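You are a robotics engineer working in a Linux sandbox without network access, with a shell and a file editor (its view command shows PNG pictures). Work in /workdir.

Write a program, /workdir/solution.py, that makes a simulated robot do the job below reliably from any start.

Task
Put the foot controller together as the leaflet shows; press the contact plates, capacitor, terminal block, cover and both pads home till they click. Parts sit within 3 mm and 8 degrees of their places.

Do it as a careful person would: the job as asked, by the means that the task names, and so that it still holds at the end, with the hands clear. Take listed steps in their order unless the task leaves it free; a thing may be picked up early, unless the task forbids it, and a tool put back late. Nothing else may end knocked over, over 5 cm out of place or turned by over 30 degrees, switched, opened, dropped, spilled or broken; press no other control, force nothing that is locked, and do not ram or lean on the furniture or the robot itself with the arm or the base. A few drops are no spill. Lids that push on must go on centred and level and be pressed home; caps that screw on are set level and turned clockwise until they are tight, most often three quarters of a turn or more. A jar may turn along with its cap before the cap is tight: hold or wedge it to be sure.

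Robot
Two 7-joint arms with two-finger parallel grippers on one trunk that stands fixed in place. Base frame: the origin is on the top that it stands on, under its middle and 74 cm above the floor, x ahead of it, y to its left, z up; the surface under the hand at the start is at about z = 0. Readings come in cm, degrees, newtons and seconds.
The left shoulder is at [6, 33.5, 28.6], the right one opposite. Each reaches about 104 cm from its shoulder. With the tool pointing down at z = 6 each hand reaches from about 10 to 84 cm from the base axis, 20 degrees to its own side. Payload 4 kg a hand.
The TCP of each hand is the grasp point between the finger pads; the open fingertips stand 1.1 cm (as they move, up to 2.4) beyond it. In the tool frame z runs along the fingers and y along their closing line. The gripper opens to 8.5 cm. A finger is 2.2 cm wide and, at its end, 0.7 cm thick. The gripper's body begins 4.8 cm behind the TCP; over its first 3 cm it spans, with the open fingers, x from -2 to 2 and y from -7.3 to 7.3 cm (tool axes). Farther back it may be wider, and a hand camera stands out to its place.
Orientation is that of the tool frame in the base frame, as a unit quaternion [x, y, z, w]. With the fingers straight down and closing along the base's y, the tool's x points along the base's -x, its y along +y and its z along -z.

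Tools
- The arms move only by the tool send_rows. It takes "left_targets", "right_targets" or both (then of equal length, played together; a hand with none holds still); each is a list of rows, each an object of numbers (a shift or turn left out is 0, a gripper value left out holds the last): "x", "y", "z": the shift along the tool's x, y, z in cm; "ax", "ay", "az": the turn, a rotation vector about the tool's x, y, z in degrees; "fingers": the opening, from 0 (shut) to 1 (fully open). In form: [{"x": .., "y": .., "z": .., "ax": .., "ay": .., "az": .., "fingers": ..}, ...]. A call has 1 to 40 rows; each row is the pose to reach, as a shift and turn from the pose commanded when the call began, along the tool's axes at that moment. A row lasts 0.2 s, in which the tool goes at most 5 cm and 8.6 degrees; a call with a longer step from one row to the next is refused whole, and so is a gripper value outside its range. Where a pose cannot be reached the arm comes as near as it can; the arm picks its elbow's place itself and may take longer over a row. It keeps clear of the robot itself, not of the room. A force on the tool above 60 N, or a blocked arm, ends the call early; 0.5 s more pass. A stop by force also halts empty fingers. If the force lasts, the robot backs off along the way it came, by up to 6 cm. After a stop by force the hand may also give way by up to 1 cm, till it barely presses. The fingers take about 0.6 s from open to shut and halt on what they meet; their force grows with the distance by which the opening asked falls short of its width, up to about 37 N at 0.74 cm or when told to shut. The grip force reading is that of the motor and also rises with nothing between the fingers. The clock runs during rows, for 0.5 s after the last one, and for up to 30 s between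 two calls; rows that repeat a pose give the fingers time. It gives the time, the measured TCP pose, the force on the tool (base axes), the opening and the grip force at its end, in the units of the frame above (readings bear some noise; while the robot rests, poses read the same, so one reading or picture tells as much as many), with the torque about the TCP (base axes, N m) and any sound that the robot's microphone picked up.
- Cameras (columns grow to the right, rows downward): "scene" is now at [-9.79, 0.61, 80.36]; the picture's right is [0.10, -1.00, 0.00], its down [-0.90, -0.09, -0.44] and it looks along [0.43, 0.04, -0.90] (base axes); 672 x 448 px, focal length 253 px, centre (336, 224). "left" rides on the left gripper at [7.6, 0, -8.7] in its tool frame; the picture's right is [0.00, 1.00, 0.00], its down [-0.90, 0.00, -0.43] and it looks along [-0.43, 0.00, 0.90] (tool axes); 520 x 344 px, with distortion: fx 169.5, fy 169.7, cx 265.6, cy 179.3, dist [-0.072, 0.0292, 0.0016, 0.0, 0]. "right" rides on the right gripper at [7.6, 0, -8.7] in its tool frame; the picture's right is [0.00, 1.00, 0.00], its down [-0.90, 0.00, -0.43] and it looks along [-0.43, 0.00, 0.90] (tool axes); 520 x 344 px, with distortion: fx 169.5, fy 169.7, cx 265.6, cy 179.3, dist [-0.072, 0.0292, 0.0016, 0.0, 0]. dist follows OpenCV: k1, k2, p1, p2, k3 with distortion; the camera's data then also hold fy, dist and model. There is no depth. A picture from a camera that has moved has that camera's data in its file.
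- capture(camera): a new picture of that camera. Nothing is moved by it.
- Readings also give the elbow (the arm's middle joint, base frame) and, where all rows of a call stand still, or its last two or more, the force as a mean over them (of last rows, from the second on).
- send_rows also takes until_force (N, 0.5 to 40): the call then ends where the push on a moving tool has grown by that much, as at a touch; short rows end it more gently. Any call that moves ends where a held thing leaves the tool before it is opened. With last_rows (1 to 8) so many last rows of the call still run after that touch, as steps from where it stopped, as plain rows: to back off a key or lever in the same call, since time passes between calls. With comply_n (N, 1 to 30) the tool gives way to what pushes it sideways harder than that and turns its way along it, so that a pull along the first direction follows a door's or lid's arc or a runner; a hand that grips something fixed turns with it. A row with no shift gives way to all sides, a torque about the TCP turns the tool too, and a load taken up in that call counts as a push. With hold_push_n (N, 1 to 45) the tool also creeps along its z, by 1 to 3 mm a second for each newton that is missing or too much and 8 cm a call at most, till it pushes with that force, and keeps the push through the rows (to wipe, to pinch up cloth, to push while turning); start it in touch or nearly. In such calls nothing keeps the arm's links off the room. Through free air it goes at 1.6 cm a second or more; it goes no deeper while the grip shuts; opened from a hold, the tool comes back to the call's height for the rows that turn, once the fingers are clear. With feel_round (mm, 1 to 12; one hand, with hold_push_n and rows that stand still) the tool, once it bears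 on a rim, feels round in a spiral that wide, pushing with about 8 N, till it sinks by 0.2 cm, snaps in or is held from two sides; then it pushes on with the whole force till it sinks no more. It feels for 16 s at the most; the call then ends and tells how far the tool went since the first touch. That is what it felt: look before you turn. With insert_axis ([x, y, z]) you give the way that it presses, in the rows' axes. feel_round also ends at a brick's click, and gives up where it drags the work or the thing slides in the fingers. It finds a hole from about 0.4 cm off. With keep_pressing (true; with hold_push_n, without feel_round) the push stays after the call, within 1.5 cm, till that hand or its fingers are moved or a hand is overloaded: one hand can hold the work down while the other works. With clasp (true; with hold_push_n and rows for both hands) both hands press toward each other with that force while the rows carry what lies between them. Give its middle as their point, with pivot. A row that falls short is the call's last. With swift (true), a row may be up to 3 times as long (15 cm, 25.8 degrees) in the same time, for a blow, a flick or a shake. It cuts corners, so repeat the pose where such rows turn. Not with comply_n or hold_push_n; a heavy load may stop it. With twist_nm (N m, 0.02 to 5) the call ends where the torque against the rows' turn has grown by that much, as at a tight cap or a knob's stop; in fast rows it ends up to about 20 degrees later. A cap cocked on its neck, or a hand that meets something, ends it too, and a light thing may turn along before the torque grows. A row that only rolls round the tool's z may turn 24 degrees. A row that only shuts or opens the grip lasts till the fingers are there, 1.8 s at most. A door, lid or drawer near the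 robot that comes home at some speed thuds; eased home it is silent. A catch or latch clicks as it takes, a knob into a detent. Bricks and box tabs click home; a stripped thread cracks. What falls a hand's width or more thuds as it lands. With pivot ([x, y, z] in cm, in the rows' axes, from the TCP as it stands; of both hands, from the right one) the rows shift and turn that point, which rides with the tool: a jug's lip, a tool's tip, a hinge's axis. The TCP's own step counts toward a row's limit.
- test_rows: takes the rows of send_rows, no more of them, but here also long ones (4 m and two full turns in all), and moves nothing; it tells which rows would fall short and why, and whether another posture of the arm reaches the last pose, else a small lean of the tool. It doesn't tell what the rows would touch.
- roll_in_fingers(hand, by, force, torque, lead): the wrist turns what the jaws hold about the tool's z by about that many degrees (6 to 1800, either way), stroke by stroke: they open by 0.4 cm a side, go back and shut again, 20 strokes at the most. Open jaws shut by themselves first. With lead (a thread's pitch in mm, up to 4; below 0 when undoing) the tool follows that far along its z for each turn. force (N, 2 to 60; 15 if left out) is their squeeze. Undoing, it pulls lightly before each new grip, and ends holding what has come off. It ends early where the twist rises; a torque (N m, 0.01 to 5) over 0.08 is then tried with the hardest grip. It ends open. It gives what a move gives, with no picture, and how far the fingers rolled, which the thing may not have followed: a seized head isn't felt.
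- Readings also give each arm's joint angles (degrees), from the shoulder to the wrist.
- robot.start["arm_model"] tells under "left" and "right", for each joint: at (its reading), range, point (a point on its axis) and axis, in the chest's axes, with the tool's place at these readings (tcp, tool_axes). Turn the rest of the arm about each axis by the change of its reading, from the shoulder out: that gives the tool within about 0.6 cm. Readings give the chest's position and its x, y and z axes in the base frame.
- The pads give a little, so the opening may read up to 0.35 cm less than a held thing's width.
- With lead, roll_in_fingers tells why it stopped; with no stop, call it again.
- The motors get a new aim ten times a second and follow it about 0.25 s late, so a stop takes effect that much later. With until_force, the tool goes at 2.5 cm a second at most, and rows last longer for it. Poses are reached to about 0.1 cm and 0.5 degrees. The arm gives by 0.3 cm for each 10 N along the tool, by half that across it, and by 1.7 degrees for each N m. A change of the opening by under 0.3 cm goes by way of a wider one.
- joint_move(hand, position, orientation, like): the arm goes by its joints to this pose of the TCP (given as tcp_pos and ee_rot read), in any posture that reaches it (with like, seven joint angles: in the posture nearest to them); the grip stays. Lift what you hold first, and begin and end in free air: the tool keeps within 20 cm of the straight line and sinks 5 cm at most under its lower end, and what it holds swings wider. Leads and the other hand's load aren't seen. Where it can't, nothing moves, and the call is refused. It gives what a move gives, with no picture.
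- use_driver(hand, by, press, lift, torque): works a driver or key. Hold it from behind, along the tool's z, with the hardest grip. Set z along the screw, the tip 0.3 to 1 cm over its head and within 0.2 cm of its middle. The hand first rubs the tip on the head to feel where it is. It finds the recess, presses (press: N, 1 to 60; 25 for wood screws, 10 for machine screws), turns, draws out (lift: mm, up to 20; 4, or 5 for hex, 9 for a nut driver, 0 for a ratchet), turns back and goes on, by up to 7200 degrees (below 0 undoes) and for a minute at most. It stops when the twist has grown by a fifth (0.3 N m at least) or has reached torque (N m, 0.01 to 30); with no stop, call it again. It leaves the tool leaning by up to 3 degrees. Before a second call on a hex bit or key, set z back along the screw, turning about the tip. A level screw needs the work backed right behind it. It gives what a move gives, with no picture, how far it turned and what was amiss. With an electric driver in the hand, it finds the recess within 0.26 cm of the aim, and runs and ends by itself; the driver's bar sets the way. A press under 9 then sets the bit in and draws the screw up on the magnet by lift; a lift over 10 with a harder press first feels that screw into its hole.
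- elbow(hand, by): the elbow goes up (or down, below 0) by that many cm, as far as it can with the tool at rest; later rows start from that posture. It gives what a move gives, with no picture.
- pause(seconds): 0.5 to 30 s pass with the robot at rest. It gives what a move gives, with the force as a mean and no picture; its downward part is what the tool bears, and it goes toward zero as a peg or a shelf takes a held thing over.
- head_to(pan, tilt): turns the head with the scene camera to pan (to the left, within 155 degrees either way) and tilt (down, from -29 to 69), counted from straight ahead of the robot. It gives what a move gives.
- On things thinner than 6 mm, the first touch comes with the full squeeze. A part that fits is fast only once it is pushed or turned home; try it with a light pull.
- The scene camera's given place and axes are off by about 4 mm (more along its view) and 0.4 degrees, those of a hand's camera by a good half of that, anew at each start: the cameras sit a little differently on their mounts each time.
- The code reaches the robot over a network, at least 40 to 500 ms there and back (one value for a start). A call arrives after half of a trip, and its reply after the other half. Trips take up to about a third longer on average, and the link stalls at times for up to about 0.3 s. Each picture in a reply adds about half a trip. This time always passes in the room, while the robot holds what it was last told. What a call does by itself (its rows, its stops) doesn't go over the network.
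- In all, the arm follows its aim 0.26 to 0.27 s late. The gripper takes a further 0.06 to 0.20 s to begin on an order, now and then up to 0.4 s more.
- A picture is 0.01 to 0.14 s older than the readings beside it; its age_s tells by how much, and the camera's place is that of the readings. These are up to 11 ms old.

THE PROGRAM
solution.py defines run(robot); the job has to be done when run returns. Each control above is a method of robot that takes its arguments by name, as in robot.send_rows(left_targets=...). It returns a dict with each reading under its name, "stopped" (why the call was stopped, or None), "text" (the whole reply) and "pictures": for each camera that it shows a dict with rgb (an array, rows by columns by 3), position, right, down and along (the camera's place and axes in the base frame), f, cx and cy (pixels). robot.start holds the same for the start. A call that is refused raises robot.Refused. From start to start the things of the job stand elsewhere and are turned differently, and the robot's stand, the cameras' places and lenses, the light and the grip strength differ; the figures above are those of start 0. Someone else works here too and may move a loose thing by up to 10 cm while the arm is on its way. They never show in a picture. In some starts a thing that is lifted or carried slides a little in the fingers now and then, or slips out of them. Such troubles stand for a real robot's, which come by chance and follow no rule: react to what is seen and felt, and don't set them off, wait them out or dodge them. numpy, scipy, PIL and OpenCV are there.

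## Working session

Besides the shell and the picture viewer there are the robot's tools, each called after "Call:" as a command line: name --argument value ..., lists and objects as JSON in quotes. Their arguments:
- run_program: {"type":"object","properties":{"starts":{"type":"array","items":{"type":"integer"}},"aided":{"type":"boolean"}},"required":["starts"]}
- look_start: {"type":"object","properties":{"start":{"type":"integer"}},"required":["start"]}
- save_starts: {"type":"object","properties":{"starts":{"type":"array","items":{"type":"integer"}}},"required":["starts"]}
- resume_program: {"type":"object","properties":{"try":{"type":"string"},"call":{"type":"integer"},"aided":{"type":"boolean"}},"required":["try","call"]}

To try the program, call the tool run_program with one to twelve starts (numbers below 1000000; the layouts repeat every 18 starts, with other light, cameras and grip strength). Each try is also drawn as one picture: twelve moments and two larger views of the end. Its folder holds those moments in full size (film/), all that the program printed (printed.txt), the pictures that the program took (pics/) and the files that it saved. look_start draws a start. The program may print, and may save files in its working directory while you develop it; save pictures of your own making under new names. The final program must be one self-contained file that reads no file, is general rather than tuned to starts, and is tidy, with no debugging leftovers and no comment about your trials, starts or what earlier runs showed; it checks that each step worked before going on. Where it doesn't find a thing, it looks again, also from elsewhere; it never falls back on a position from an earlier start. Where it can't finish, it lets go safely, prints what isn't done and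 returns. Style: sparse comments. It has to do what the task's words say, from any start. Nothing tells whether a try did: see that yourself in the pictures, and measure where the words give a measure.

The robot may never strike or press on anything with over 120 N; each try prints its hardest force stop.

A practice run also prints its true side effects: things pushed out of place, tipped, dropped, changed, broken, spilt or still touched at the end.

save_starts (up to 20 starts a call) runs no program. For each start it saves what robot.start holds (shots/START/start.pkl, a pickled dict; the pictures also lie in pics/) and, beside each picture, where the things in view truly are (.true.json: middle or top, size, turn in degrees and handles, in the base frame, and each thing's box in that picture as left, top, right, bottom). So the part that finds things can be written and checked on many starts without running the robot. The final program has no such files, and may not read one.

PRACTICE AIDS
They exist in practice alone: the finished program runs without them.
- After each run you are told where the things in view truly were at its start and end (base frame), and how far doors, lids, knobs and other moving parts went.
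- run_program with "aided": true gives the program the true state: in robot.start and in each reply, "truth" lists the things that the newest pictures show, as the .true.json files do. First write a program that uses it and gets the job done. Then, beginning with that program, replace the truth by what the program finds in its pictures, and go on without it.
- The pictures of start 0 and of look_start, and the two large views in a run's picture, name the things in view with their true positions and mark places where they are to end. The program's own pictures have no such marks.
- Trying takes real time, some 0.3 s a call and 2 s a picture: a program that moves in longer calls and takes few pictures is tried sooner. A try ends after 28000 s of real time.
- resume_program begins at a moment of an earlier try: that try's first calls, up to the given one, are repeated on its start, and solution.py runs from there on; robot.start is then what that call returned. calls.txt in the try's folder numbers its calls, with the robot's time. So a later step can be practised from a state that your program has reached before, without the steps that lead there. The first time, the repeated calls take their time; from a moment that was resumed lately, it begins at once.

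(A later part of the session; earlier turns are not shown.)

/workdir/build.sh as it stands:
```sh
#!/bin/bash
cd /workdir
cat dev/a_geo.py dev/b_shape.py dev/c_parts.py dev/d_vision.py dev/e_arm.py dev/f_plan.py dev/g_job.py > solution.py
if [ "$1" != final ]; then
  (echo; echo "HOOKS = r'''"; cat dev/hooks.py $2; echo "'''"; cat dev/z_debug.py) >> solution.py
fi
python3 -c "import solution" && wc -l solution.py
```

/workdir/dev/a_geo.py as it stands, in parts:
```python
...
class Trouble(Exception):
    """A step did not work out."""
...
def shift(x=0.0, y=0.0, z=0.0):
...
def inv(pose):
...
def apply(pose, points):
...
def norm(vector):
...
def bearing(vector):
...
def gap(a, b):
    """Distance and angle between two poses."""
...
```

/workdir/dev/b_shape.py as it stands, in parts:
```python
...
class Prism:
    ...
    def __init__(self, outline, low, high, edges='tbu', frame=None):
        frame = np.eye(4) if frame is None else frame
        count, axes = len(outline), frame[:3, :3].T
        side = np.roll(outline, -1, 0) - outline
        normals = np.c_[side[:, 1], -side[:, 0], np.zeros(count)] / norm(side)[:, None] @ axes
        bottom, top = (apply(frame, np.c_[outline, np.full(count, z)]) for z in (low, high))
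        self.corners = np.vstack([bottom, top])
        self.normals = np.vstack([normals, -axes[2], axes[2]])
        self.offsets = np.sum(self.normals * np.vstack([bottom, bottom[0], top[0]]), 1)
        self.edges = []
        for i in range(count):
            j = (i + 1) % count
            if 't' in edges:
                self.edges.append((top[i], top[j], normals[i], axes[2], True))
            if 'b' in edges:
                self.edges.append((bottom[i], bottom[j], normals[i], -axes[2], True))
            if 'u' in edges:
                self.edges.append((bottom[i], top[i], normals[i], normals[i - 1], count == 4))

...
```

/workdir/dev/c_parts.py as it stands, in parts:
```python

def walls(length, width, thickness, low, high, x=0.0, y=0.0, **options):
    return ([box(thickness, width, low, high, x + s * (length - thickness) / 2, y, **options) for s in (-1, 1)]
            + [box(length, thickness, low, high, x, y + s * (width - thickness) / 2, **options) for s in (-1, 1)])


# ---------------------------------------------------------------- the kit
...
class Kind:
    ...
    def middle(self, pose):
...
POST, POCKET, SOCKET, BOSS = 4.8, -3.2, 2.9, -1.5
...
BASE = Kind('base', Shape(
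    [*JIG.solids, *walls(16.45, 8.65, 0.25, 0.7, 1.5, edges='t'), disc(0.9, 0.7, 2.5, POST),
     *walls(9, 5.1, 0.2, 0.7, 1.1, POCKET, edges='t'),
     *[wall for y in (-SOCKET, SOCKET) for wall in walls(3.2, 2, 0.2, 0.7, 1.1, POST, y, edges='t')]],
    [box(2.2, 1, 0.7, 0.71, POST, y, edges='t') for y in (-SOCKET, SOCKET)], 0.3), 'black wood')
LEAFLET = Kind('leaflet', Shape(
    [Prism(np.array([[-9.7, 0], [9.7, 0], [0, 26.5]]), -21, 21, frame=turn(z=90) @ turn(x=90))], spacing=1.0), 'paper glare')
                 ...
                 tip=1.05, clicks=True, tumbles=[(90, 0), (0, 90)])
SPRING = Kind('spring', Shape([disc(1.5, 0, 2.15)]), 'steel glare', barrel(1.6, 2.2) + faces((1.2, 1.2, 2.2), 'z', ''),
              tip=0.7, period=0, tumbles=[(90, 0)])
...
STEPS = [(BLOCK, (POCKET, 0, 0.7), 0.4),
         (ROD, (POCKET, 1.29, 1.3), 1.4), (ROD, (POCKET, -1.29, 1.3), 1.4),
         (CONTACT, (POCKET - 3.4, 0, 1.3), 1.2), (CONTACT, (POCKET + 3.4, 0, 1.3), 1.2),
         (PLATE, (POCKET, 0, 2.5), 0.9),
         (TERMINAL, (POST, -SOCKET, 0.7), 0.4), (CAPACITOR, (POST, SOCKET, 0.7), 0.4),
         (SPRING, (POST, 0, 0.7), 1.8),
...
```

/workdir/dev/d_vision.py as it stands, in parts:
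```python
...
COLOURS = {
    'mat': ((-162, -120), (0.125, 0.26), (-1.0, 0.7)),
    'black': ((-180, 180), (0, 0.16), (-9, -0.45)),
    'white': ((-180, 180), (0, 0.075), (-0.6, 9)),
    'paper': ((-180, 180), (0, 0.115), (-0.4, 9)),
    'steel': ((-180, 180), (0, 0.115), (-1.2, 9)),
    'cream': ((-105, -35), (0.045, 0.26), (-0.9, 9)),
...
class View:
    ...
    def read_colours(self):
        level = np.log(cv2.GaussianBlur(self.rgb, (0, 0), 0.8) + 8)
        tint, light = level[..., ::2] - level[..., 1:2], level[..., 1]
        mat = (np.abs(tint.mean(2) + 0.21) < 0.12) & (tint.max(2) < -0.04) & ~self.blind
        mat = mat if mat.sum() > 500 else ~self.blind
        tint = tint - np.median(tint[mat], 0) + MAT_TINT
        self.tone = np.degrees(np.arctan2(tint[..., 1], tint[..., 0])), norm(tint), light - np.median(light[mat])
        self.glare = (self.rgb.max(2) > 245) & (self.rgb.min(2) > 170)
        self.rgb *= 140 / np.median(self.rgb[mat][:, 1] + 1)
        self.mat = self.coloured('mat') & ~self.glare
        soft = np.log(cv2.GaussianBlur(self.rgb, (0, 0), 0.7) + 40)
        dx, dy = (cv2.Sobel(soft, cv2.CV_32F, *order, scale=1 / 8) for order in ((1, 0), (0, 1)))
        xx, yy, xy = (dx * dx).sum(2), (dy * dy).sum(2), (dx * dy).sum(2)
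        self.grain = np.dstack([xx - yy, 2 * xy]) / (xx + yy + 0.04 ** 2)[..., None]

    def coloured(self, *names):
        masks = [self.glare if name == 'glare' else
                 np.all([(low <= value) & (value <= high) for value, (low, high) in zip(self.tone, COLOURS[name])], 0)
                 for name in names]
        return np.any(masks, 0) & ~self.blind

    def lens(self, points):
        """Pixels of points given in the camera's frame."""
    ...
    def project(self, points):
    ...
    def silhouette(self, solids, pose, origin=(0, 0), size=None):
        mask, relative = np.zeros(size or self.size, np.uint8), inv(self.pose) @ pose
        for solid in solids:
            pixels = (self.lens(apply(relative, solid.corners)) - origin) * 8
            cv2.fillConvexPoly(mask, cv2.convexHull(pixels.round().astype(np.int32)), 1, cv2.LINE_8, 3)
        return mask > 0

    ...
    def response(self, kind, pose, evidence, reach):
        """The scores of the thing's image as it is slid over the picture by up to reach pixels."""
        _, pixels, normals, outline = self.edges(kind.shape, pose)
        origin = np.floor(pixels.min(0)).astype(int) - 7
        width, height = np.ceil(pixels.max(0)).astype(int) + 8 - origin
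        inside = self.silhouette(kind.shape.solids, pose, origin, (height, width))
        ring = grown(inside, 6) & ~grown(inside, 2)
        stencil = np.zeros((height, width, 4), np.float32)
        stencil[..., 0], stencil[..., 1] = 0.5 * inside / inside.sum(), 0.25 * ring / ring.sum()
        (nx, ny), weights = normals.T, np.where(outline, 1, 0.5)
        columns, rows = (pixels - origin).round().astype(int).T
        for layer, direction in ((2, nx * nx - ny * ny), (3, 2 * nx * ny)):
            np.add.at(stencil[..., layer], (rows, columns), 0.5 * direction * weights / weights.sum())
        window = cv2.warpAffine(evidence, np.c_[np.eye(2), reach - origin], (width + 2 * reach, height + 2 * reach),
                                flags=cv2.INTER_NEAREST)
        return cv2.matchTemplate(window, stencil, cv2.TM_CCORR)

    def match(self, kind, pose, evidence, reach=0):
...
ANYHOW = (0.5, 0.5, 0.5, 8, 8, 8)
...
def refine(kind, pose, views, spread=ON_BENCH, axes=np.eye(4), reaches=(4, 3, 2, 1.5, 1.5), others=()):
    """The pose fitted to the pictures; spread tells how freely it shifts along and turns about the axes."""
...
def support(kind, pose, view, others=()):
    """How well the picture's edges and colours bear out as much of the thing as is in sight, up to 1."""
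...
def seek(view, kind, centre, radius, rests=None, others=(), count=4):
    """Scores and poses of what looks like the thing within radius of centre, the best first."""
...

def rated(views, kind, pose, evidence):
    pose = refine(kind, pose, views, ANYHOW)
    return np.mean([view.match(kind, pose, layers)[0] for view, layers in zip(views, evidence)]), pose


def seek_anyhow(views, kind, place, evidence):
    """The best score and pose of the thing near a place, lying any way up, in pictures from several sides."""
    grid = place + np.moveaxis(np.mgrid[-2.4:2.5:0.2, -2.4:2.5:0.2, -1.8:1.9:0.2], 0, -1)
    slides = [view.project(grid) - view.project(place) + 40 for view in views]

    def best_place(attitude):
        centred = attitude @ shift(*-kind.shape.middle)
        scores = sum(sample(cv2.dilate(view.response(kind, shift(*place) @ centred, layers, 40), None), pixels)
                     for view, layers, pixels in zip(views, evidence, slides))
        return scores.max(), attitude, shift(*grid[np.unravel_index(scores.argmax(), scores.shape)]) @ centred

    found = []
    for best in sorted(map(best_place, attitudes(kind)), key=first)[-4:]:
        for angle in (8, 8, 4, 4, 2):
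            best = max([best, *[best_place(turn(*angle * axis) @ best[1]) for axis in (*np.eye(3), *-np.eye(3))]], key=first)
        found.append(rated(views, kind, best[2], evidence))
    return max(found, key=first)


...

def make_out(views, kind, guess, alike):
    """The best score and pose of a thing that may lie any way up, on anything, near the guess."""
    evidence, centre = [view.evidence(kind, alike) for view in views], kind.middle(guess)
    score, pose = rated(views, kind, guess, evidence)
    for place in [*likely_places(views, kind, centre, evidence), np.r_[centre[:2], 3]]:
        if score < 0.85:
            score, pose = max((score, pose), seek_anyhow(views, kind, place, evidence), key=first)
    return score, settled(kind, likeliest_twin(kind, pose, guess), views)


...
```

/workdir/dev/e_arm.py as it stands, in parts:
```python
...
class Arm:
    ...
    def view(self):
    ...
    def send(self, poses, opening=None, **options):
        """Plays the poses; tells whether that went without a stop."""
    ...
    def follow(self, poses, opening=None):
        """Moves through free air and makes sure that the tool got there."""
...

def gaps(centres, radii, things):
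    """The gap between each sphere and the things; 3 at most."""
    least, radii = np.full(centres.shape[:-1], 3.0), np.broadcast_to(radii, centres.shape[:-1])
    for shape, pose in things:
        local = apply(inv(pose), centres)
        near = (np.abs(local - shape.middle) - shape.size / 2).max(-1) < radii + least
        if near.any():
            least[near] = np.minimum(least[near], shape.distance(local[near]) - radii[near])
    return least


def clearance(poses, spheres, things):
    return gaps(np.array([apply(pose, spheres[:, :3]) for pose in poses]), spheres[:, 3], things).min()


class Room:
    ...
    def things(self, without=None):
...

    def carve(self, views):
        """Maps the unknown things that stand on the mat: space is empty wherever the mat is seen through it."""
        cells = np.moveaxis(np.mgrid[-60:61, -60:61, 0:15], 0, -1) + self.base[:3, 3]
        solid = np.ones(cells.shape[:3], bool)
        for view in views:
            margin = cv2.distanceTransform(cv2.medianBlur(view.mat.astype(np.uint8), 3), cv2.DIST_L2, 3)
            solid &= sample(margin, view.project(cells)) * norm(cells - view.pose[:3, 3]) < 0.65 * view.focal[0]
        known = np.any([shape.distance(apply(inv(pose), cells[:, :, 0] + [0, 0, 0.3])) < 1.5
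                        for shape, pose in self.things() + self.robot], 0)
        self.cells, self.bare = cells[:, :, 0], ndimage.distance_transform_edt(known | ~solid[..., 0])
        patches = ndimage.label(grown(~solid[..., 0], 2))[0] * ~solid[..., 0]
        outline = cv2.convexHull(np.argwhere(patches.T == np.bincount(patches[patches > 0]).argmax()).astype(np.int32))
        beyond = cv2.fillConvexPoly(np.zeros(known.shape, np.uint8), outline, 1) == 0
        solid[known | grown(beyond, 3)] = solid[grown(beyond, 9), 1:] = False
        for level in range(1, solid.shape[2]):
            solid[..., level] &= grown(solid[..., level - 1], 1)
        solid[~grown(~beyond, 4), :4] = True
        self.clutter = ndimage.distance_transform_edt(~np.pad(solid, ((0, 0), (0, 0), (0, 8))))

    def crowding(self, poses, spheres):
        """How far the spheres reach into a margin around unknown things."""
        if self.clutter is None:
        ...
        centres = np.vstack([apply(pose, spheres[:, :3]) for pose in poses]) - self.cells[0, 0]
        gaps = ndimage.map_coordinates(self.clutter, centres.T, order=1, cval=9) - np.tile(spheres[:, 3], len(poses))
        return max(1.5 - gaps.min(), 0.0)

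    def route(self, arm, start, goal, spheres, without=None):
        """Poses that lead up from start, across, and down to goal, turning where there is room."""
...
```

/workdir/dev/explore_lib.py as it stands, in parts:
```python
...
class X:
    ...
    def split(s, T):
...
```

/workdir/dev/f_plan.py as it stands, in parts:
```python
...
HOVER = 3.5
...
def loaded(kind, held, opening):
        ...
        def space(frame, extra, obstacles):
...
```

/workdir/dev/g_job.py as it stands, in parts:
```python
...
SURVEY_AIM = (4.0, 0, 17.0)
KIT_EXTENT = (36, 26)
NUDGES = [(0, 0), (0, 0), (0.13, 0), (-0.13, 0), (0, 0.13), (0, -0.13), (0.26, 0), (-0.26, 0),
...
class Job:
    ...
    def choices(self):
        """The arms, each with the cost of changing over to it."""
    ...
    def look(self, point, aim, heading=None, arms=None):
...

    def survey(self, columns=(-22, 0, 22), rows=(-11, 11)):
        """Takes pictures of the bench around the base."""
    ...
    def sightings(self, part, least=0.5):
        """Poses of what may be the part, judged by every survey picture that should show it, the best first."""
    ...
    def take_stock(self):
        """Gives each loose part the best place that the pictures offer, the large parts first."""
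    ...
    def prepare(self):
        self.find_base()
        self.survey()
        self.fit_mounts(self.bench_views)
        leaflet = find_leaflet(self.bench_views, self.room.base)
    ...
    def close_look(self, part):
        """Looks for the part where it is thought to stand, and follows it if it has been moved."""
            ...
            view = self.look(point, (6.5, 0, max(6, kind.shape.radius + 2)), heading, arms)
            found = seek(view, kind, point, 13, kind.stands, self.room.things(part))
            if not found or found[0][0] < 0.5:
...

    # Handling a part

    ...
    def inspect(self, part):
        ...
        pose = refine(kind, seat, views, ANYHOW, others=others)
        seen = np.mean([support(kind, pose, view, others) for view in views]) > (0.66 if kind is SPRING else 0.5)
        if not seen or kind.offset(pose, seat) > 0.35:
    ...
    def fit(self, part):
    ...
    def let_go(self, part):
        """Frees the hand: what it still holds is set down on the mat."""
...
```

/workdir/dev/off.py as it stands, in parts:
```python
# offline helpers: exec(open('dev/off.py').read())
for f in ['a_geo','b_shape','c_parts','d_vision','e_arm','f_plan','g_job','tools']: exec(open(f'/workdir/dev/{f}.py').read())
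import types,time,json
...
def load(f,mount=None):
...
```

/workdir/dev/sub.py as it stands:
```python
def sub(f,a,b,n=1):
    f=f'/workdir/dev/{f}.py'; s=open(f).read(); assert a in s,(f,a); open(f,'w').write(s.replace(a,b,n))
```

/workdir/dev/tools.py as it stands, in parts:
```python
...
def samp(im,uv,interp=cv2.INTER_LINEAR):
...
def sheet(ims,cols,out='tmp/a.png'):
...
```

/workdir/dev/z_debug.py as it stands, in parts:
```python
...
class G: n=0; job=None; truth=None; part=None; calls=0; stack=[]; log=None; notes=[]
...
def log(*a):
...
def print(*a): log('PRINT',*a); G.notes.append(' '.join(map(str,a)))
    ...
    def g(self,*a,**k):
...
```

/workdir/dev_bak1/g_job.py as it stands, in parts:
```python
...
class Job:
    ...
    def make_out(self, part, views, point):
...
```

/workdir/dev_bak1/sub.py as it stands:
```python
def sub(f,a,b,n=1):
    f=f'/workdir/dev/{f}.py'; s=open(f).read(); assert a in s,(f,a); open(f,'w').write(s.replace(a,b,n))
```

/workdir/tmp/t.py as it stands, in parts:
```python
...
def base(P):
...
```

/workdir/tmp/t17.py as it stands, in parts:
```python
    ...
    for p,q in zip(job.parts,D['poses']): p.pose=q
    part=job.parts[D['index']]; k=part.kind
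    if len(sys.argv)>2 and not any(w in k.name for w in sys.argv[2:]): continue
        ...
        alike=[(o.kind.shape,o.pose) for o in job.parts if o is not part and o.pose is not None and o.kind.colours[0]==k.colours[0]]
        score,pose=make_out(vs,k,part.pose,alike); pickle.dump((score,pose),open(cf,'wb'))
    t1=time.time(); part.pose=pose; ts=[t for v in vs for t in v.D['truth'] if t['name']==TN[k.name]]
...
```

View /workdir/tmp/a.png

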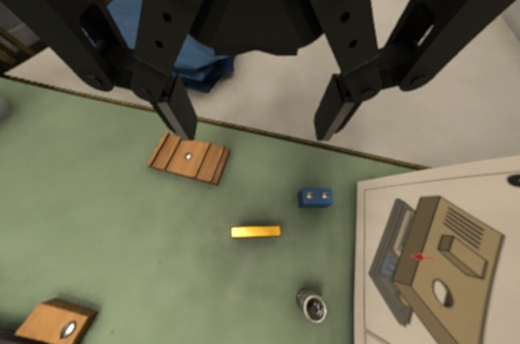

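```bash
cd /workdir && python3 - <<'EOF'
exec(open('dev/sub.py').read())
sub('b_shape','''        self.edges = []
        for i in range(count):''','''        ends = zip([*bottom, *top, *bottom], [*np.roll(bottom, 1, 0), *np.roll(top, 1, 0), *top])
        self.wire = np.unique(np.vstack([np.linspace(a, b, int(norm(b - a) / 4) + 2) for a, b in ends]), axis=0)
        self.edges = []
        for i in range(count):''')
sub('d_vision','''            pixels = (self.lens(apply(relative, solid.corners)) - origin) * 8
            cv2.fillConvexPoly(mask, cv2.convexHull(pixels.round().astype(np.int32)), 1, cv2.LINE_8, 3)
''','''            points = apply(relative, solid.wire)
            pixels = (self.lens(points[norm(points) < 4 * points[:, 2]]) - origin) * 8
            if len(pixels):
                cv2.fillConvexPoly(mask, cv2.convexHull(pixels.round().astype(np.int32)), 1, cv2.LINE_8, 3)
''')
sub('d_vision',"0.5 * inside / inside.sum(), 0.25 * ring / ring.sum()","0.5 * inside / max(inside.sum(), 1), 0.25 * ring / max(ring.sum(), 1)")
EOF
grep -H "study spring" runs/01[5-7]*/log.txt | cut -c6-150 | head -30; cat > tmp/t19.py <<'EOF'
exec(open('dev/off.py').read())
ims=[];ms=[]
for a in sys.argv[1:]:
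    s,n=a.split(':'); v=load(glob.glob(f'runs/{s}/v{int(n):03d}_*')[0]); D=v.D
    ts=[t for t in D['truth'] if t['name']=='return spring']
    if not ts: continue
    c=v.project(np.array(ts[0]['centre'],float)); g=np.linspace(50,-50,200); grid=np.stack(np.meshgrid(g+c[0],g+c[1]),-1)
    ims.append(samp(v.rgb,grid,cv2.INTER_CUBIC)[...,::-1].clip(0,255).astype(np.uint8))
    L=np.log(v.rgb[...,1]+40); d=np.abs(cv2.GaussianBlur(L,(0,0),.6)-cv2.GaussianBlur(L,(0,0),1.5)); e=cv2.medianBlur(d,5)
    b=cv2.GaussianBlur(norm(v.grain).astype(np.float32),(0,0),1.5)
    ms.append([samp(np.dstack([x*v.coloured('steel','glare')]*3).astype(np.float32),grid).clip(0,255).astype(np.uint8) for x in (e*4000,b*255)])
sheet(ims+[m[0] for m in ms]+[m[1] for m in ms],len(ims))
EOF
python3 tmp/t19.py 017_start9:49 017_start9:50 016_start2:125 016_start7:117 017_start9:46 017_start13:32 017_start13:8 017_start13:7
```

```text
016_start11/log.txt:[850 1744s] study spring True 0.70 v138 b[6.45 1.09 1.87] lean 8 ERR [-0.06  0.08  0.07] yaw 0.0 ttilt 0
016_start11/log.txt:[900 1816s] study spring True 0.73 v144 b[ 0.2  -9.93  1.08] lean 0 ERR [-0.05 -0.02 -0.03] yaw 0.0 ttilt 0
016_start11/log.txt:[948 1886s] study spring True 0.78 v150 b[ -8.39 -11.34   1.08] lean 0 ERR [ 0.03 -0.04 -0.03] yaw 0.0 ttilt 0
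016_start11/log.txt:[1002 1963s] study spring True 0.76 v156 b[ -8.34 -11.26   1.08] lean 174 ERR [-0.05 -0.13 -0.02] yaw 0.0 ttilt 0
016_start2/log.txt:[758 1622s] study spring True 0.61 v126 b[ 4.23 -0.97  1.76] lean 9 ERR [ 0.12 -0.03 -0.04] yaw 0.0 ttilt 0
016_start2/log.txt:[806 1702s] study spring True 0.66 v131 b[ 5.11 -0.1   2.49] lean 155 ERR [-0.21 -0.21  0.19] yaw 0.0 ttilt 2
016_start2/log.txt:[823 1737s] study spring True 0.65 v134 b[ 5.06 -0.04  2.4 ] lean 19 ERR [-0.15 -0.16  0.1 ] yaw 0.0 ttilt 2
016_start2/log.txt:[877 1818s] study spring True 0.75 v140 b[-5.49 11.21  1.01] lean 180 ERR [ 0.02 -0.02 -0.09] yaw 0.0 ttilt 0
016_start6/log.txt:[825 2022s] study spring False 0.52 v129 b[2.43 2.71 1.55] lean 99 ERR [-0.   -0.32  0.05] yaw 0.0 ttilt 90
016_start7/log.txt:[729 1558s] study spring True 0.59 v118 b[ -5.54 -18.39   0.75] lean 90 ERR [ 0.05  0.01 -0.05] yaw 0.0 ttilt 90
016_start7/log.txt:[762 1620s] study spring True 0.80 v123 b[-0.33 -9.96  1.07] lean 172 ERR [ 0.14  0.07 -0.03] yaw 0.0 ttilt 180
016_start7/log.txt:[781 1657s] study spring True 0.75 v126 b[ -0.22 -10.02   1.07] lean 0 ERR [ 0.01  0.03 -0.03] yaw 0.0 ttilt 180
016_start7/log.txt:[810 1710s] study spring True 0.79 v131 b[ -8.58 -11.17   1.05] lean 174 ERR [ 0.01 -0.15 -0.05] yaw 0.0 ttilt 180
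017_start9/log.txt:[270 444s] study spring True 0.52 v50 b[-1.25  0.85  3.  ] lean 61 ERR [  3.77 -13.05   2.2 ] yaw 0.0 ttilt 90
017_start9/log.txt:[286 485s] study spring True 0.51 v53 b[-1.19  0.83  3.28] lean 64 ERR [  3.75 -13.11   2.48] yaw 0.0 ttilt 90
017_start9/log.txt:[302 525s] study spring True 0.52 v56 b[-5.3  -1.15  3.31] lean 111 ERR [ 1.77 -9.    2.51] yaw 0.0 ttilt 90
017_start9/log.txt:[324 576s] study spring True 0.53 v60 b[-5.06  1.19  3.05] lean 68 ERR [ 4.1  -9.24  2.25] yaw 0.0 ttilt 90
017_start9/log.txt:[350 645s] study spring True 0.54 v64 b[-5.16 -1.06  3.27] lean 115 ERR [ 1.85 -9.14  2.47] yaw 0.0 ttilt 90
017_start9/log.txt:[366 684s] study spring True 0.53 v67 b[-5.22  0.89  3.18] lean 62 ERR [ 3.8  -9.08  2.38] yaw 0.0 ttilt 90
017_start9/log.txt:[382 723s] study spring True 0.53 v70 b[-5.16 -1.11  3.21] lean 115 ERR [ 1.81 -9.14  2.41] yaw 0.0 ttilt 90
017_start9/log.txt:[398 762s] study spring True 0.51 v73 b[-5.21  0.9   3.15] lean 63 ERR [ 3.82 -9.09  2.35] yaw 0.0 ttilt 90
017_start9/log.txt:[414 800s] study spring True 0.50 v76 b[-1.09  1.    3.02] lean 82 ERR [  3.92 -13.21   2.22] yaw 0.0 ttilt 90
017_start9/log.txt:[430 840s] study spring True 0.51 v79 b[-1.12  1.01  3.15] lean 86 ERR [  3.93 -13.18   2.35] yaw 0.0 ttilt 90
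017_start9/log.txt:[446 878s] study spring True 0.52 v82 b[-1.12  1.13  3.08] lean 98 ERR [  4.05 -13.18   2.28] yaw 0.0 ttilt 90
```

View /workdir/tmp/a.png

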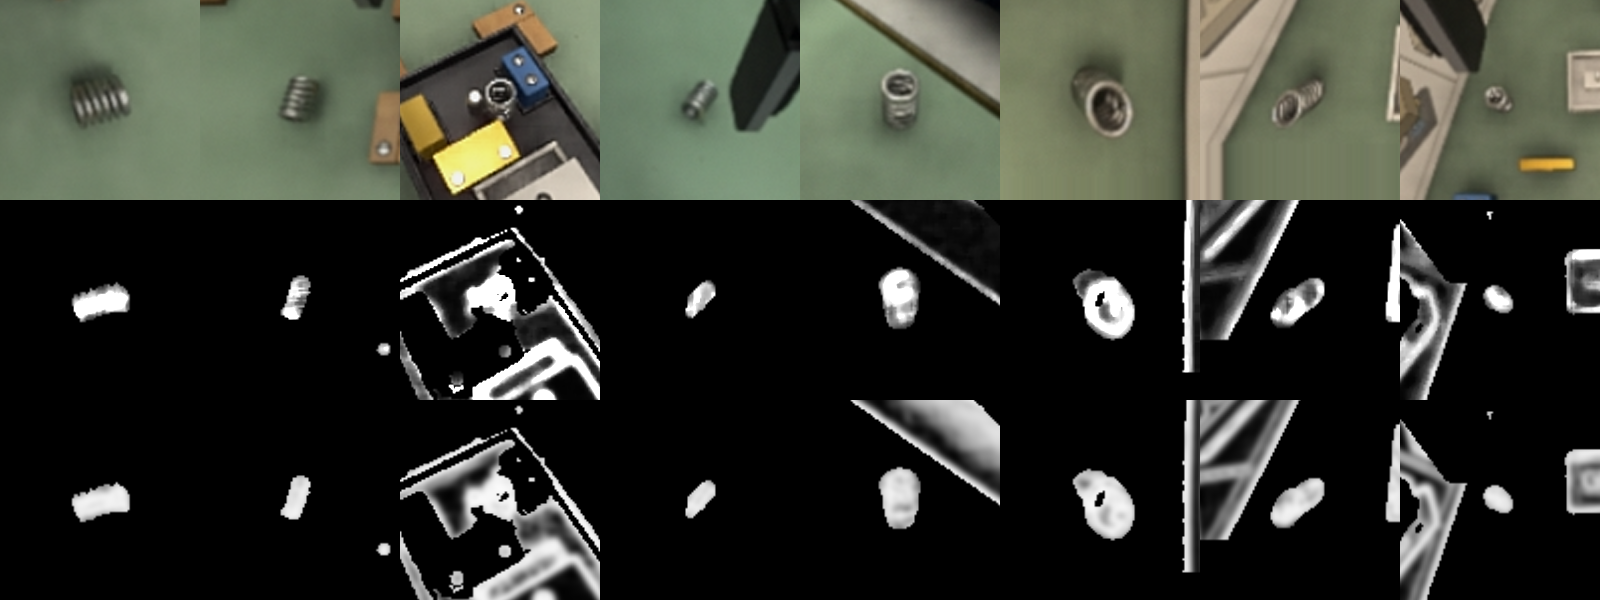

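```bash
cd /workdir && python3 - <<'EOF'
exec(open('dev/sub.py').read())
sub('d_vision','''        self.glare = (self.rgb.max(2) > 245) & (self.rgb.min(2) > 170)
        self.rgb *= 140 / np.median(self.rgb[mat][:, 1] + 1)
        self.mat = self.coloured('mat') & ~self.glare
''','''        self.masks['glare'] = (self.rgb.max(2) > 245) & (self.rgb.min(2) > 170)
        self.rgb *= 140 / np.median(self.rgb[mat][:, 1] + 1)
        self.mat = self.coloured('mat') & ~self.masks['glare']
''')
sub('d_vision','''        self.tone = np.degrees(np.arctan2(tint[..., 1], tint[..., 0])), norm(tint), light - np.median(light[mat])
''','''        tone = np.degrees(np.arctan2(tint[..., 1], tint[..., 0])), norm(tint), light - np.median(light[mat])
        self.masks = {name: np.all([(low <= value) & (value <= high) for value, (low, high) in zip(tone, ranges)], 0)
                      for name, ranges in COLOURS.items()}
''')
sub('d_vision','''(xx + yy + 0.04 ** 2)[..., None]

    def coloured(self, *names):
        masks = [self.glare if name == 'glare' else
                 np.all([(low <= value) & (value <= high) for value, (low, high) in zip(self.tone, COLOURS[name])], 0)
                 for name in names]
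        return np.any(masks, 0) & ~self.blind
''','''(xx + yy + 0.04 ** 2)[..., None]
        self.masks['coil'] &= cv2.GaussianBlur(norm(self.grain), (0, 0), 2) > 0.6

    def coloured(self, *names):
        return np.any([self.masks[name] for name in names], 0) & ~self.blind
''')
sub('d_vision',"    'steel': ((-180, 180), (0, 0.115), (-1.2, 9)),","    'coil': ((-180, 180), (0, 0.14), (-1.2, 9)),")
sub('c_parts',"'steel glare'","'coil'")
EOF
cat > tmp/t20.py <<'EOF'
exec(open('dev/off.py').read())
out=[]
for f in sorted(glob.glob('runs/01[257]_*/v*spring_close_look.pkl'))+sorted(glob.glob('runs/01[57]_*/v*spring_inspect.pkl')):
    v=load(f); D=v.D; ts=[t for t in D['truth'] if t['name']=='return spring']
    if not ts: continue
    others=[(BASE.shape,D['base'])]+[(STEPS[i][0].shape,p) for i,p in enumerate(D['poses']) if p is not None and i!=D['index']]
    if 'close' in f:
        r=seek(v,SPRING,np.array(ts[0]['centre']),13,SPRING.stands,others+[(LEAFLET.shape,D['leaflet'])])
        print(f[5:22],' '.join(f'{s:.2f}{"*" if norm(SPRING.middle(p)-ts[0]["centre"])<1 else ""}' for s,p in r),round(norm(SPRING.middle(r[0][1])-ts[0]["centre"]),2))
    else:
        print(f[5:22],'insp %.2f'%support(SPRING,refine(SPRING,D['poses'][8],[v],others=others),v,others),end='; ')
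print()
for f in sorted(glob.glob('runs/017_*/v*plate_inspect.pkl')):
    v=load(f); D=v.D; others=[(BASE.shape,D['base'])]
    print('%.2f'%support(SPRING,refine(SPRING,D['base']@shift(POST,0,.7),[v],others=others),v,others),end=' ')
EOF
python3 tmp/t20.py
```

```text
012_start2/v074_s 1.02* 0.06
012_start3/v150_s 0.47 0.46 14.99Traceback (most recent call last):
  File "/workdir/tmp/t20.py", line 9, in <module>
    print(f[5:22],' '.join(f'{s:.2f}{"*" if norm(SPRING.middle(p)-ts[0]["centre"])<1 else ""}' for s,p in r),round(norm(SPRING.middle(r[0][1])-ts[0]["centre"]),2))
                                                                                                                                      ~^^^
IndexError: list index out of range
```

```bash
cd /workdir && sed -i "s/01\[257\]/01[567]/" tmp/t20.py && sed -i 's/        print(f\[5:22\],. .\.join/        r and print(f[5:22]," ".join/' tmp/t20.py && python3 tmp/t20.py
```

```text
015_start10/v052_ 0.78* 0.05
015_start11/v048_ 0.99* 0.05
015_start7/v045_s 0.88* 0.27 0.23 0.02 0.04
016_start11/v134_ 0.97* 0.05
016_start2/v122_s 0.85* 0.12
016_start6/v125_s 0.98* 0.05
016_start7/v114_s 0.93* 0.20 0.04 -0.01 0.03
017_start12/v076_ 0.88* 0.07
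017_start14/v038_ 0.93* 0.18 0.06 0.06 0.05
017_start3/v051_s 0.97* 0.05
017_start8/v042_s 0.71* 0.17 0.16
017_start9/v046_s 0.83* 0.37 0.22 0.15 0.03
015_start10/v055_ insp 0.79; 015_start10/v056_ insp 0.89; 015_start11/v051_ insp 0.77; 015_start11/v052_ insp 0.94; 015_start7/v048_s insp 0.83; 015_start7/v049_s insp 0.92; 017_start12/v078_ insp 0.82; 017_start12/v079_ insp 0.90; 017_start14/v040_ insp 0.79; 017_start14/v041_ insp 0.91; 017_start3/v053_s insp 0.74; 017_start3/v054_s insp 0.89; 017_start8/v044_s insp 0.90; 017_start8/v045_s insp 0.91; 
0.24 0.15 0.40 0.25 0.25 0.21 0.28 0.00 0.18 0.22 
```

```bash
cd /workdir && python3 - <<'EOF'
exec(open('dev/sub.py').read())
s=open('dev/e_arm.py').read(); a=s.index('def gaps('); b=s.index('def clearance('); g=s[a:b]
open('dev/e_arm.py','w').write(s[:a]+s[b:])
s=open('dev/b_shape.py').read().replace('\n\n\n\ndef walls','\n\n\ndef walls'); open('dev/b_shape.py','w').write(s+'\n\n'+g.rstrip()+'\n')
sub('e_arm','''        gaps = ndimage.map_coordinates(self.clutter, centres.T, order=1, cval=9) - np.tile(spheres[:, 3], len(poses))
        return max(1.5 - gaps.min(), 0.0)''','''        space = ndimage.map_coordinates(self.clutter, centres.T, order=1, cval=9) - np.tile(spheres[:, 3], len(poses))
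        return max(1.5 - space.min(), 0.0)''')
sub('d_vision','''def rated(views, kind, pose, evidence):
    pose = refine(kind, pose, views, ANYHOW)
    return np.mean([view.match(kind, pose, layers)[0] for view, layers in zip(views, evidence)]), pose
''','''def rated(views, kind, pose, evidence, solid):
    """The refined pose and its score, which is less if it has the thing sink into something solid."""
    pose = refine(kind, pose, views, ANYHOW)
    points = apply(pose, np.vstack([kind.shape.points, (kind.shape.points + kind.shape.middle) / 2]))
    sunk = np.mean(np.minimum(gaps(points, 0, solid), points[:, 2]) < -0.2)
    return np.mean([view.match(kind, pose, layers)[0] for view, layers in zip(views, evidence)]) - sunk, pose
''')
sub('d_vision','def seek_anyhow(views, kind, place, evidence):','def seek_anyhow(views, kind, place, evidence, solid):')
sub('d_vision','''+ 40 for view in views]

''','''+ 40 for view in views]
    buried = np.minimum(gaps(grid, 0, solid), grid[..., 2]) < min(kind.shape.size.min() / 2, 0.7) - 0.3

''')
sub('d_vision','''for view, layers, pixels in zip(views, evidence, slides))
''','''for view, layers, pixels in zip(views, evidence, slides)) - buried
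''')
sub('d_vision','best[2], evidence))','best[2], evidence, solid))')
sub('d_vision','''def make_out(views, kind, guess, alike):''','''def make_out(views, kind, guess, alike, solid):''')
sub('d_vision','rated(views, kind, guess, evidence)','rated(views, kind, guess, evidence, solid)')
sub('d_vision','seek_anyhow(views, kind, place, evidence), key','seek_anyhow(views, kind, place, evidence, solid), key')
s=open('dev/g_job.py').read()
a=s.index('            found = seek(view, kind, point, 13'); b=s.index('    # Handling a part')
s=s[:a]+'''            score, pose = max(seek(view, kind, point, 13, kind.stands, self.room.things(part)), key=first, default=(0, None))
            if score < 0.5:
                break
            part.pose = pose
            if norm(kind.middle(pose) - point) < 2:
                return score, pose, [view]
        return 0.0, None, []

    def study(self, part):
        """Looks from three sides for a part that may have fallen or been knocked."""
        kind, point = part.kind, part.kind.middle(part.pose)
        arm = min(self.choices(), key=lambda pair: 12 * pair[1] + abs(norm((point - pair[0].shoulder)[:2]) - 50))[0]
        aim, outward = (1, 0, max(8, kind.shape.radius + 5)), bearing(point - arm.shoulder)
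        views = [self.look(point, aim, outward + roll, [(arm, 0)]) for roll in (60, 180, 300)]
        return *make_out(views, kind, part.pose, *self.room.surroundings(part)), views

    def locate(self, part):
        """Finds the part where it was last seen or else by ever wider surveys; gives the pictures that show it."""
        found, guesses = [(0.0, None, [])], [] if part.pose is None else [part.pose]
        for sweep, enough in ((None, SURE), (NEAR_SWEEP, 0.52), (WIDE_SWEEP, 0.4)):
            if sweep:
                part.astray |= sweep is WIDE_SWEEP
                self.survey(*sweep)
                self.take_stock()
                guesses = itertools.islice(self.sightings(part, 0.4), 4)
            for part.pose in guesses:
                with suppress(Trouble):
                    found.append(self.study(part) if part.astray else self.close_look(part))
                if found[-1][0] > SURE:
                    break
            score, part.pose, views = max(found, key=first)
            if score > enough:
                return views
        part.pose = None
        raise Trouble('it is nowhere to be seen')

'''+s[b:]
s=s.replace("(0.66 if kind is SPRING else 0.5)","0.5")
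s=s.replace("def survey(self, columns=(-22, 0, 22), rows=(-11, 11)):","def survey(self, columns, rows):").replace("        self.survey()\n","        self.survey(*NEAR_SWEEP)\n")
s=s.replace("KIT_EXTENT =","NEAR_SWEEP, WIDE_SWEEP = ((-22, 0, 22), (-11, 11)), ((-30, -10, 10, 30), (-17, 0, 17))\nSURE = 0.64\nKIT_EXTENT =")
open('dev/g_job.py','w').write(s)
sub('e_arm','''    def carve(self''','''    def surroundings(self, part):
        """The things that might be taken for the part, and those that it cannot be inside."""
        others = [other for other in self.parts if other is not part and other.pose is not None]
        alike = [other for other in others if other.kind.colours[0] == part.kind.colours[0]]
        solid = [(BASE.shape, self.base), *[(other.kind.shape, other.pose) for other in others if other.seated]]
        return [(other.kind.shape, other.pose) for other in alike], solid

    def carve(self''')
EOF
```

```text
(no output)
```

```bash
cd /workdir && python3 - <<'EOF'
exec(open('dev/sub.py').read())
sub('g_job','''                part.astray |= sweep is WIDE_SWEEP
                self.survey(*sweep)
                self.take_stock()
''','''                self.survey(*sweep)
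                if sweep is WIDE_SWEEP:
                    part.astray = True
                    self.take_stock()
''')
s=open('tmp/t17.py').read()
a=s.index('        alike=['); b=s.index('pickle.dump((score')
s=s[:a]+"        score,pose=make_out(vs,k,part.pose,*job.room.surroundings(part)); "+s[b:]
s=s.replace("    part=job.parts[D['index']]","    for i,p in enumerate(job.parts): p.seated=i<D['index'] and p.pose is not None and gap(p.pose,job.room.base@p.place)[0]<.2\n    part=job.parts[D['index']]")
open('tmp/t17.py','w').write(s)
EOF
./build.sh; rm -f tmp/mo_*; ( (timeout 570 python3 tmp/t17.py '016_start6'; ) > tmp/o2.txt 2>&1 & (timeout 400 python3 tmp/t17.py '016_start11'; timeout 170 python3 tmp/t17.py '017_*') > tmp/o7.txt 2>&1; wait); cat tmp/o2.txt tmp/o7.txt; grep -B3 -A14 "not where it was" runs/017_start12/log.txt | cut -c1-170
```

```text
1522 solution.py
016_start6 17 porcelain s0.78 e0.17 L1/0 r c2 w4.5 o1.2 fit 1>0 up1 t22+0
016_start6 31 carbon ro s0.79 e0.08 L1/124 r c13 w5.6 o1.2 relay 1>0 up1 t13+3
016_start6 45 carbon ro s0.70 e0.25 L0/55 r c3 w5.6 o1.2 fit 8>8 up1 t16+0
016_start6 60 contact p s0.82 e0.06 L59/122 r c18 w3.8 o1.2 relay 35>26 up1 t30+5
016_start6 74 contact p s0.72 e0.11 L0/0 r c2 w3.8 o1.2 fit 0>0 up1 t32+0
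016_start6 88 porcelain s0.62 e0.09 L18/19 r c1 w4.4 o1.2 fit 9>10 up1 t19+0
016_start6 97 terminal  s0.93 e0.05 L0/180 r c0 w2.6 o1.2 fit 0>0 up1 t9+0
016_start6 115 capacitor s0.82 e0.04 L93/90 NOPLAN t32+4
016_start6 129 spring s0.52 e0.37 L98/90 l c35 w2.2 o1.2 relay 18>1 up0 t7+11
016_start6 140 plunger s0.18 e27.78 L118/98 r c36 w2.6 o1.2 relay 8>12 up-0 t4+16
016_start6 149 plunger s0.83 e0.03 L98/98 r c23 w2.6 o1.2 relay 48>50 up1 t11+12
016_start11 17 porcelain s0.85 e0.13 L6/6 l c1 w4.5 o1.2 fit 1>6 up1 t21+0
016_start11 26 carbon ro s0.54 e19.83 L0/11 l c3 w5.6 o1.2 fit 8>8 up1 t13+0
016_start11 35 carbon ro s0.96 e0.07 L0/153 l c11 w5.6 o1.2 relay 0>0 up1 t0+2
016_start11 47 carbon ro s0.75 e0.07 L0/11 l c3 w5.6 o1.2 fit 8>8 up1 t15+0
016_start11 68 contact p s0.82 e0.11 L24/155 l c4 w3.8 o1.2 fit 26>6 up1 t29+0
016_start11 83 contact p s0.71 e0.17 L2/0 l c0 w3.8 o1.2 fit 2>0 up1 t32+0
016_start11 90 porcelain s0.56 e0.16 L58/65 l c16 w5.6 o1.2 relay 32>26 up1 t13+2
016_start11 104 terminal  s0.96 e0.03 L90/90 l c21 w2.6 o1.2 relay 24>66 up1 t9+6
016_start11 124 capacitor s0.77 e0.03 L8/173 l c6 w1.4 o1.2 fit 16>23 up1 t31+0
016_start11 138 spring s0.75 e0.12 L8/0 l c4 w1.6 o1.2 fit 9>15 up1 t7+1
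016_start11 161 plunger s0.75 e0.15 L33/33 l c3 w2.6 o1.2 fit 27>8 up1 t8+1
016_start11 187 cover s0.94 e0.09 L5/6 l c0 w4.4 o1.2 fit 3>4 up1 t51+0
016_start11 194 heel pad s0.84 e0.18 L23/24 l c1 w5.1 o1.2 fit 8>15 up1 t35+0
016_start11 201 toe pad s0.89 e0.15 L0/0 l c1 w3.5 o1.2 fit 0>0 up1 t3+1
017_start3 17 porcelain s0.82 e0.07 L0/0 l c0 w4.5 o1.2 fit 0>0 up1 t26+0
017_start8 54 cover s0.90 e0.17 L3/3 r c1 w2.6 o1.2 fit 3>0 up1 t49+0
017_start9 17 porcelain s0.74 e0.13 L2/0 r c2 w4.5 o1.2 fit 2>0 up1 t26+0
017_start9 50 spring s0.34 e12.95 L62/90 l c18 w1.6 o1.2 relay 47>18 up1 t6+12
[175 252s] close_look contact plate False v38 b[-28.51  -2.58   1.09] lean 0 ERR [-17.63  13.21  -0.01] yaw -30.0 ttilt 0
[183 259s] close_look contact plate True v40 b[-28.71  22.62   1.09] lean 0 ERR [ 7.57 13.45 -0.01] yaw -29.8 ttilt 0
[184 259s] choose left cost 2.7 w 3.8 o 5.0 fit True lean 8>8 up 1
[187 262s] pick TROUBLE it is not where it was
[187 262s] PRINT The contact plate: it is not where it was.
[190 266s] let_go b[-28.71  22.62   1.09] le
[198 275s] close_look contact plate False v43 b[-28.7   30.24   1.09] lean 0 ERR [15.19 13.45 -0.01] yaw -30.2 ttilt 0
[222 303s] take_stock []
[229 330s] close_look contact plate True v50 b[ 0.76 21.92  1.09] lean 0 ERR [ 0.02 -0.12 -0.01] yaw -0.6 ttilt 0
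[230 330s] choose right cost 0.7 w 3.8 o 5.0 fit True lean 0>0 up 1
[234 335s] probe False [-0.18 -0.08 -0.16]
[235 337s] pick 
[236 340s] carry  open 3.83 F 38.2
[237 343s] probe True [-0.09  0.13  1.63]
[239 346s] probe True [-0.08  0.06  1.61]
[242 348s] check_slide v52 b[-6.61 -0.1   4.52] lean 0 ERR [-0.01 -0.08  0.02] yaw 0.1 ttilt 1
[243 352s]   HEARD snap ['probe']
[243 352s] probe True [ 0.02 -0.04  0.99]
[251 370s] close_look contact plate False v53 b[-15.39  15.03   1.09] lean 0 ERR [-0.    0.12 -0.01] yaw 1.2 ttilt 0
```

```bash
cd /workdir && cat > tmp/t21.py <<'EOF'
exec(open('dev/off.py').read())
ims=[]
for a in sys.argv[1:]:
    s,n=a.split(':'); v=load(glob.glob(f'runs/{s}/v{int(n):03d}_*')[0]); D=v.D; k=STEPS[D['index']][0]; P=D['poses'][D['index']]
    if 'close_look' in v.name:
        others=[(BASE.shape,D['base']),(LEAFLET.shape,D['leaflet'])]+[(STEPS[i][0].shape,p) for i,p in enumerate(D['poses']) if p is not None and i!=D['index']]
        print(a,P[:3,3],[(round(s,2),p[:2,3].round(1)) for s,p in seek(v,k,k.middle(P),13,k.stands,others)])
    ims.append(v.rgb[::-1,::-1,::-1].clip(0,255).astype(np.uint8)[90:])
sheet(ims,2)
EOF
python3 tmp/t21.py 017_start12:37 017_start12:40 017_start12:53 016_start6:115 016_start6:129 016_start11:26
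```

```text
017_start12:37 [41.388 32.162 -0.   ] [(0.99, array([41.4, 32.4])), (0.21, array([35.8, 38.9])), (0.17, array([46. , 45.7])), (0.15, array([38.2, 45.6]))]
017_start12:40 [48.604 45.787 -0.   ] [(0.64, array([49. , 45.8])), (0.59, array([59.6, 45.8])), (0.51, array([51. , 45.8])), (0.29, array([41.9, 31.8]))]
017_start12:53 [41.4   32.417 -0.   ] [(1.01, array([41.3, 32.3])), (1.01, array([41.3, 32.4])), (0.17, array([46.2, 45.7])), (0.16, array([37.8, 45.7]))]
```

View /workdir/tmp/a.png

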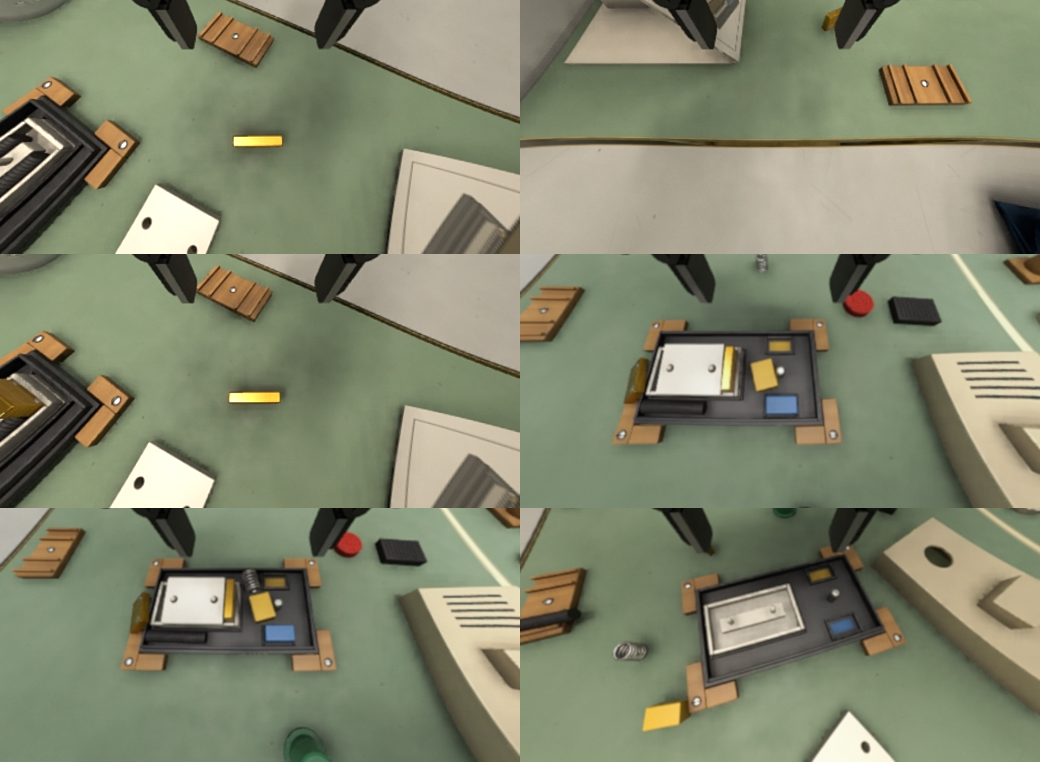

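```bash
cd /workdir && sed -i 's/^SURE = 0.64/SURE = 0.68/' dev/g_job.py && cat > dev/h_drop.py <<'EOF'
_carry=Job.carry
def carry(s,part,goal,height):
    n=getattr(part,'drops',0); rng=np.random.default_rng(int(s.link.readings['clock']*10))
    part.drops=n+1
    if n<1 and rng.random()<RATE.get(part.kind.name,0.6):
        arm=s.arm; hover=shift(z=height)@goal@inv(part.held)
        lift=[shift(z=share*HOVER)@arm.aim for share in (0.1,0.4,1)]
        poses=lift+s.room.route(arm,lift[-1],hover,loaded(part.kind,part.held,part.width),part)
        k=int(rng.integers(max(3,len(poses)-9),len(poses)-2))
        arm.follow(poses[:k]); log('DROP',part.kind.name)
        arm.send(poses[k:k+2],part.width+1.5)
        raise Trouble('drop')
    return _carry(s,part,goal,height)
Job.carry=carry
RATE={'spring':.9,'plunger':.9,'heel pad':.8,'toe pad':.8,'porcelain block':.4,'carbon rod':.4,'contact plate':.5}
def assemble(s):
    s.prepare()
    for part in s.parts:
        for _ in range(8):
            try: s.fit(part)
            except Trouble as t:
                if str(t)!='drop': print(part.kind.name[:9],t)
                with suppress(Trouble): s.let_go(part)
            if part.seated or part.pose is None: break
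        if not part.seated: print('FAILED',part.kind.name); s.link.catches+=part.kind.clicks
Job.assemble=assemble
EOF
./build.sh dbg dev/h_drop.py
```

```text
1548 solution.py
```

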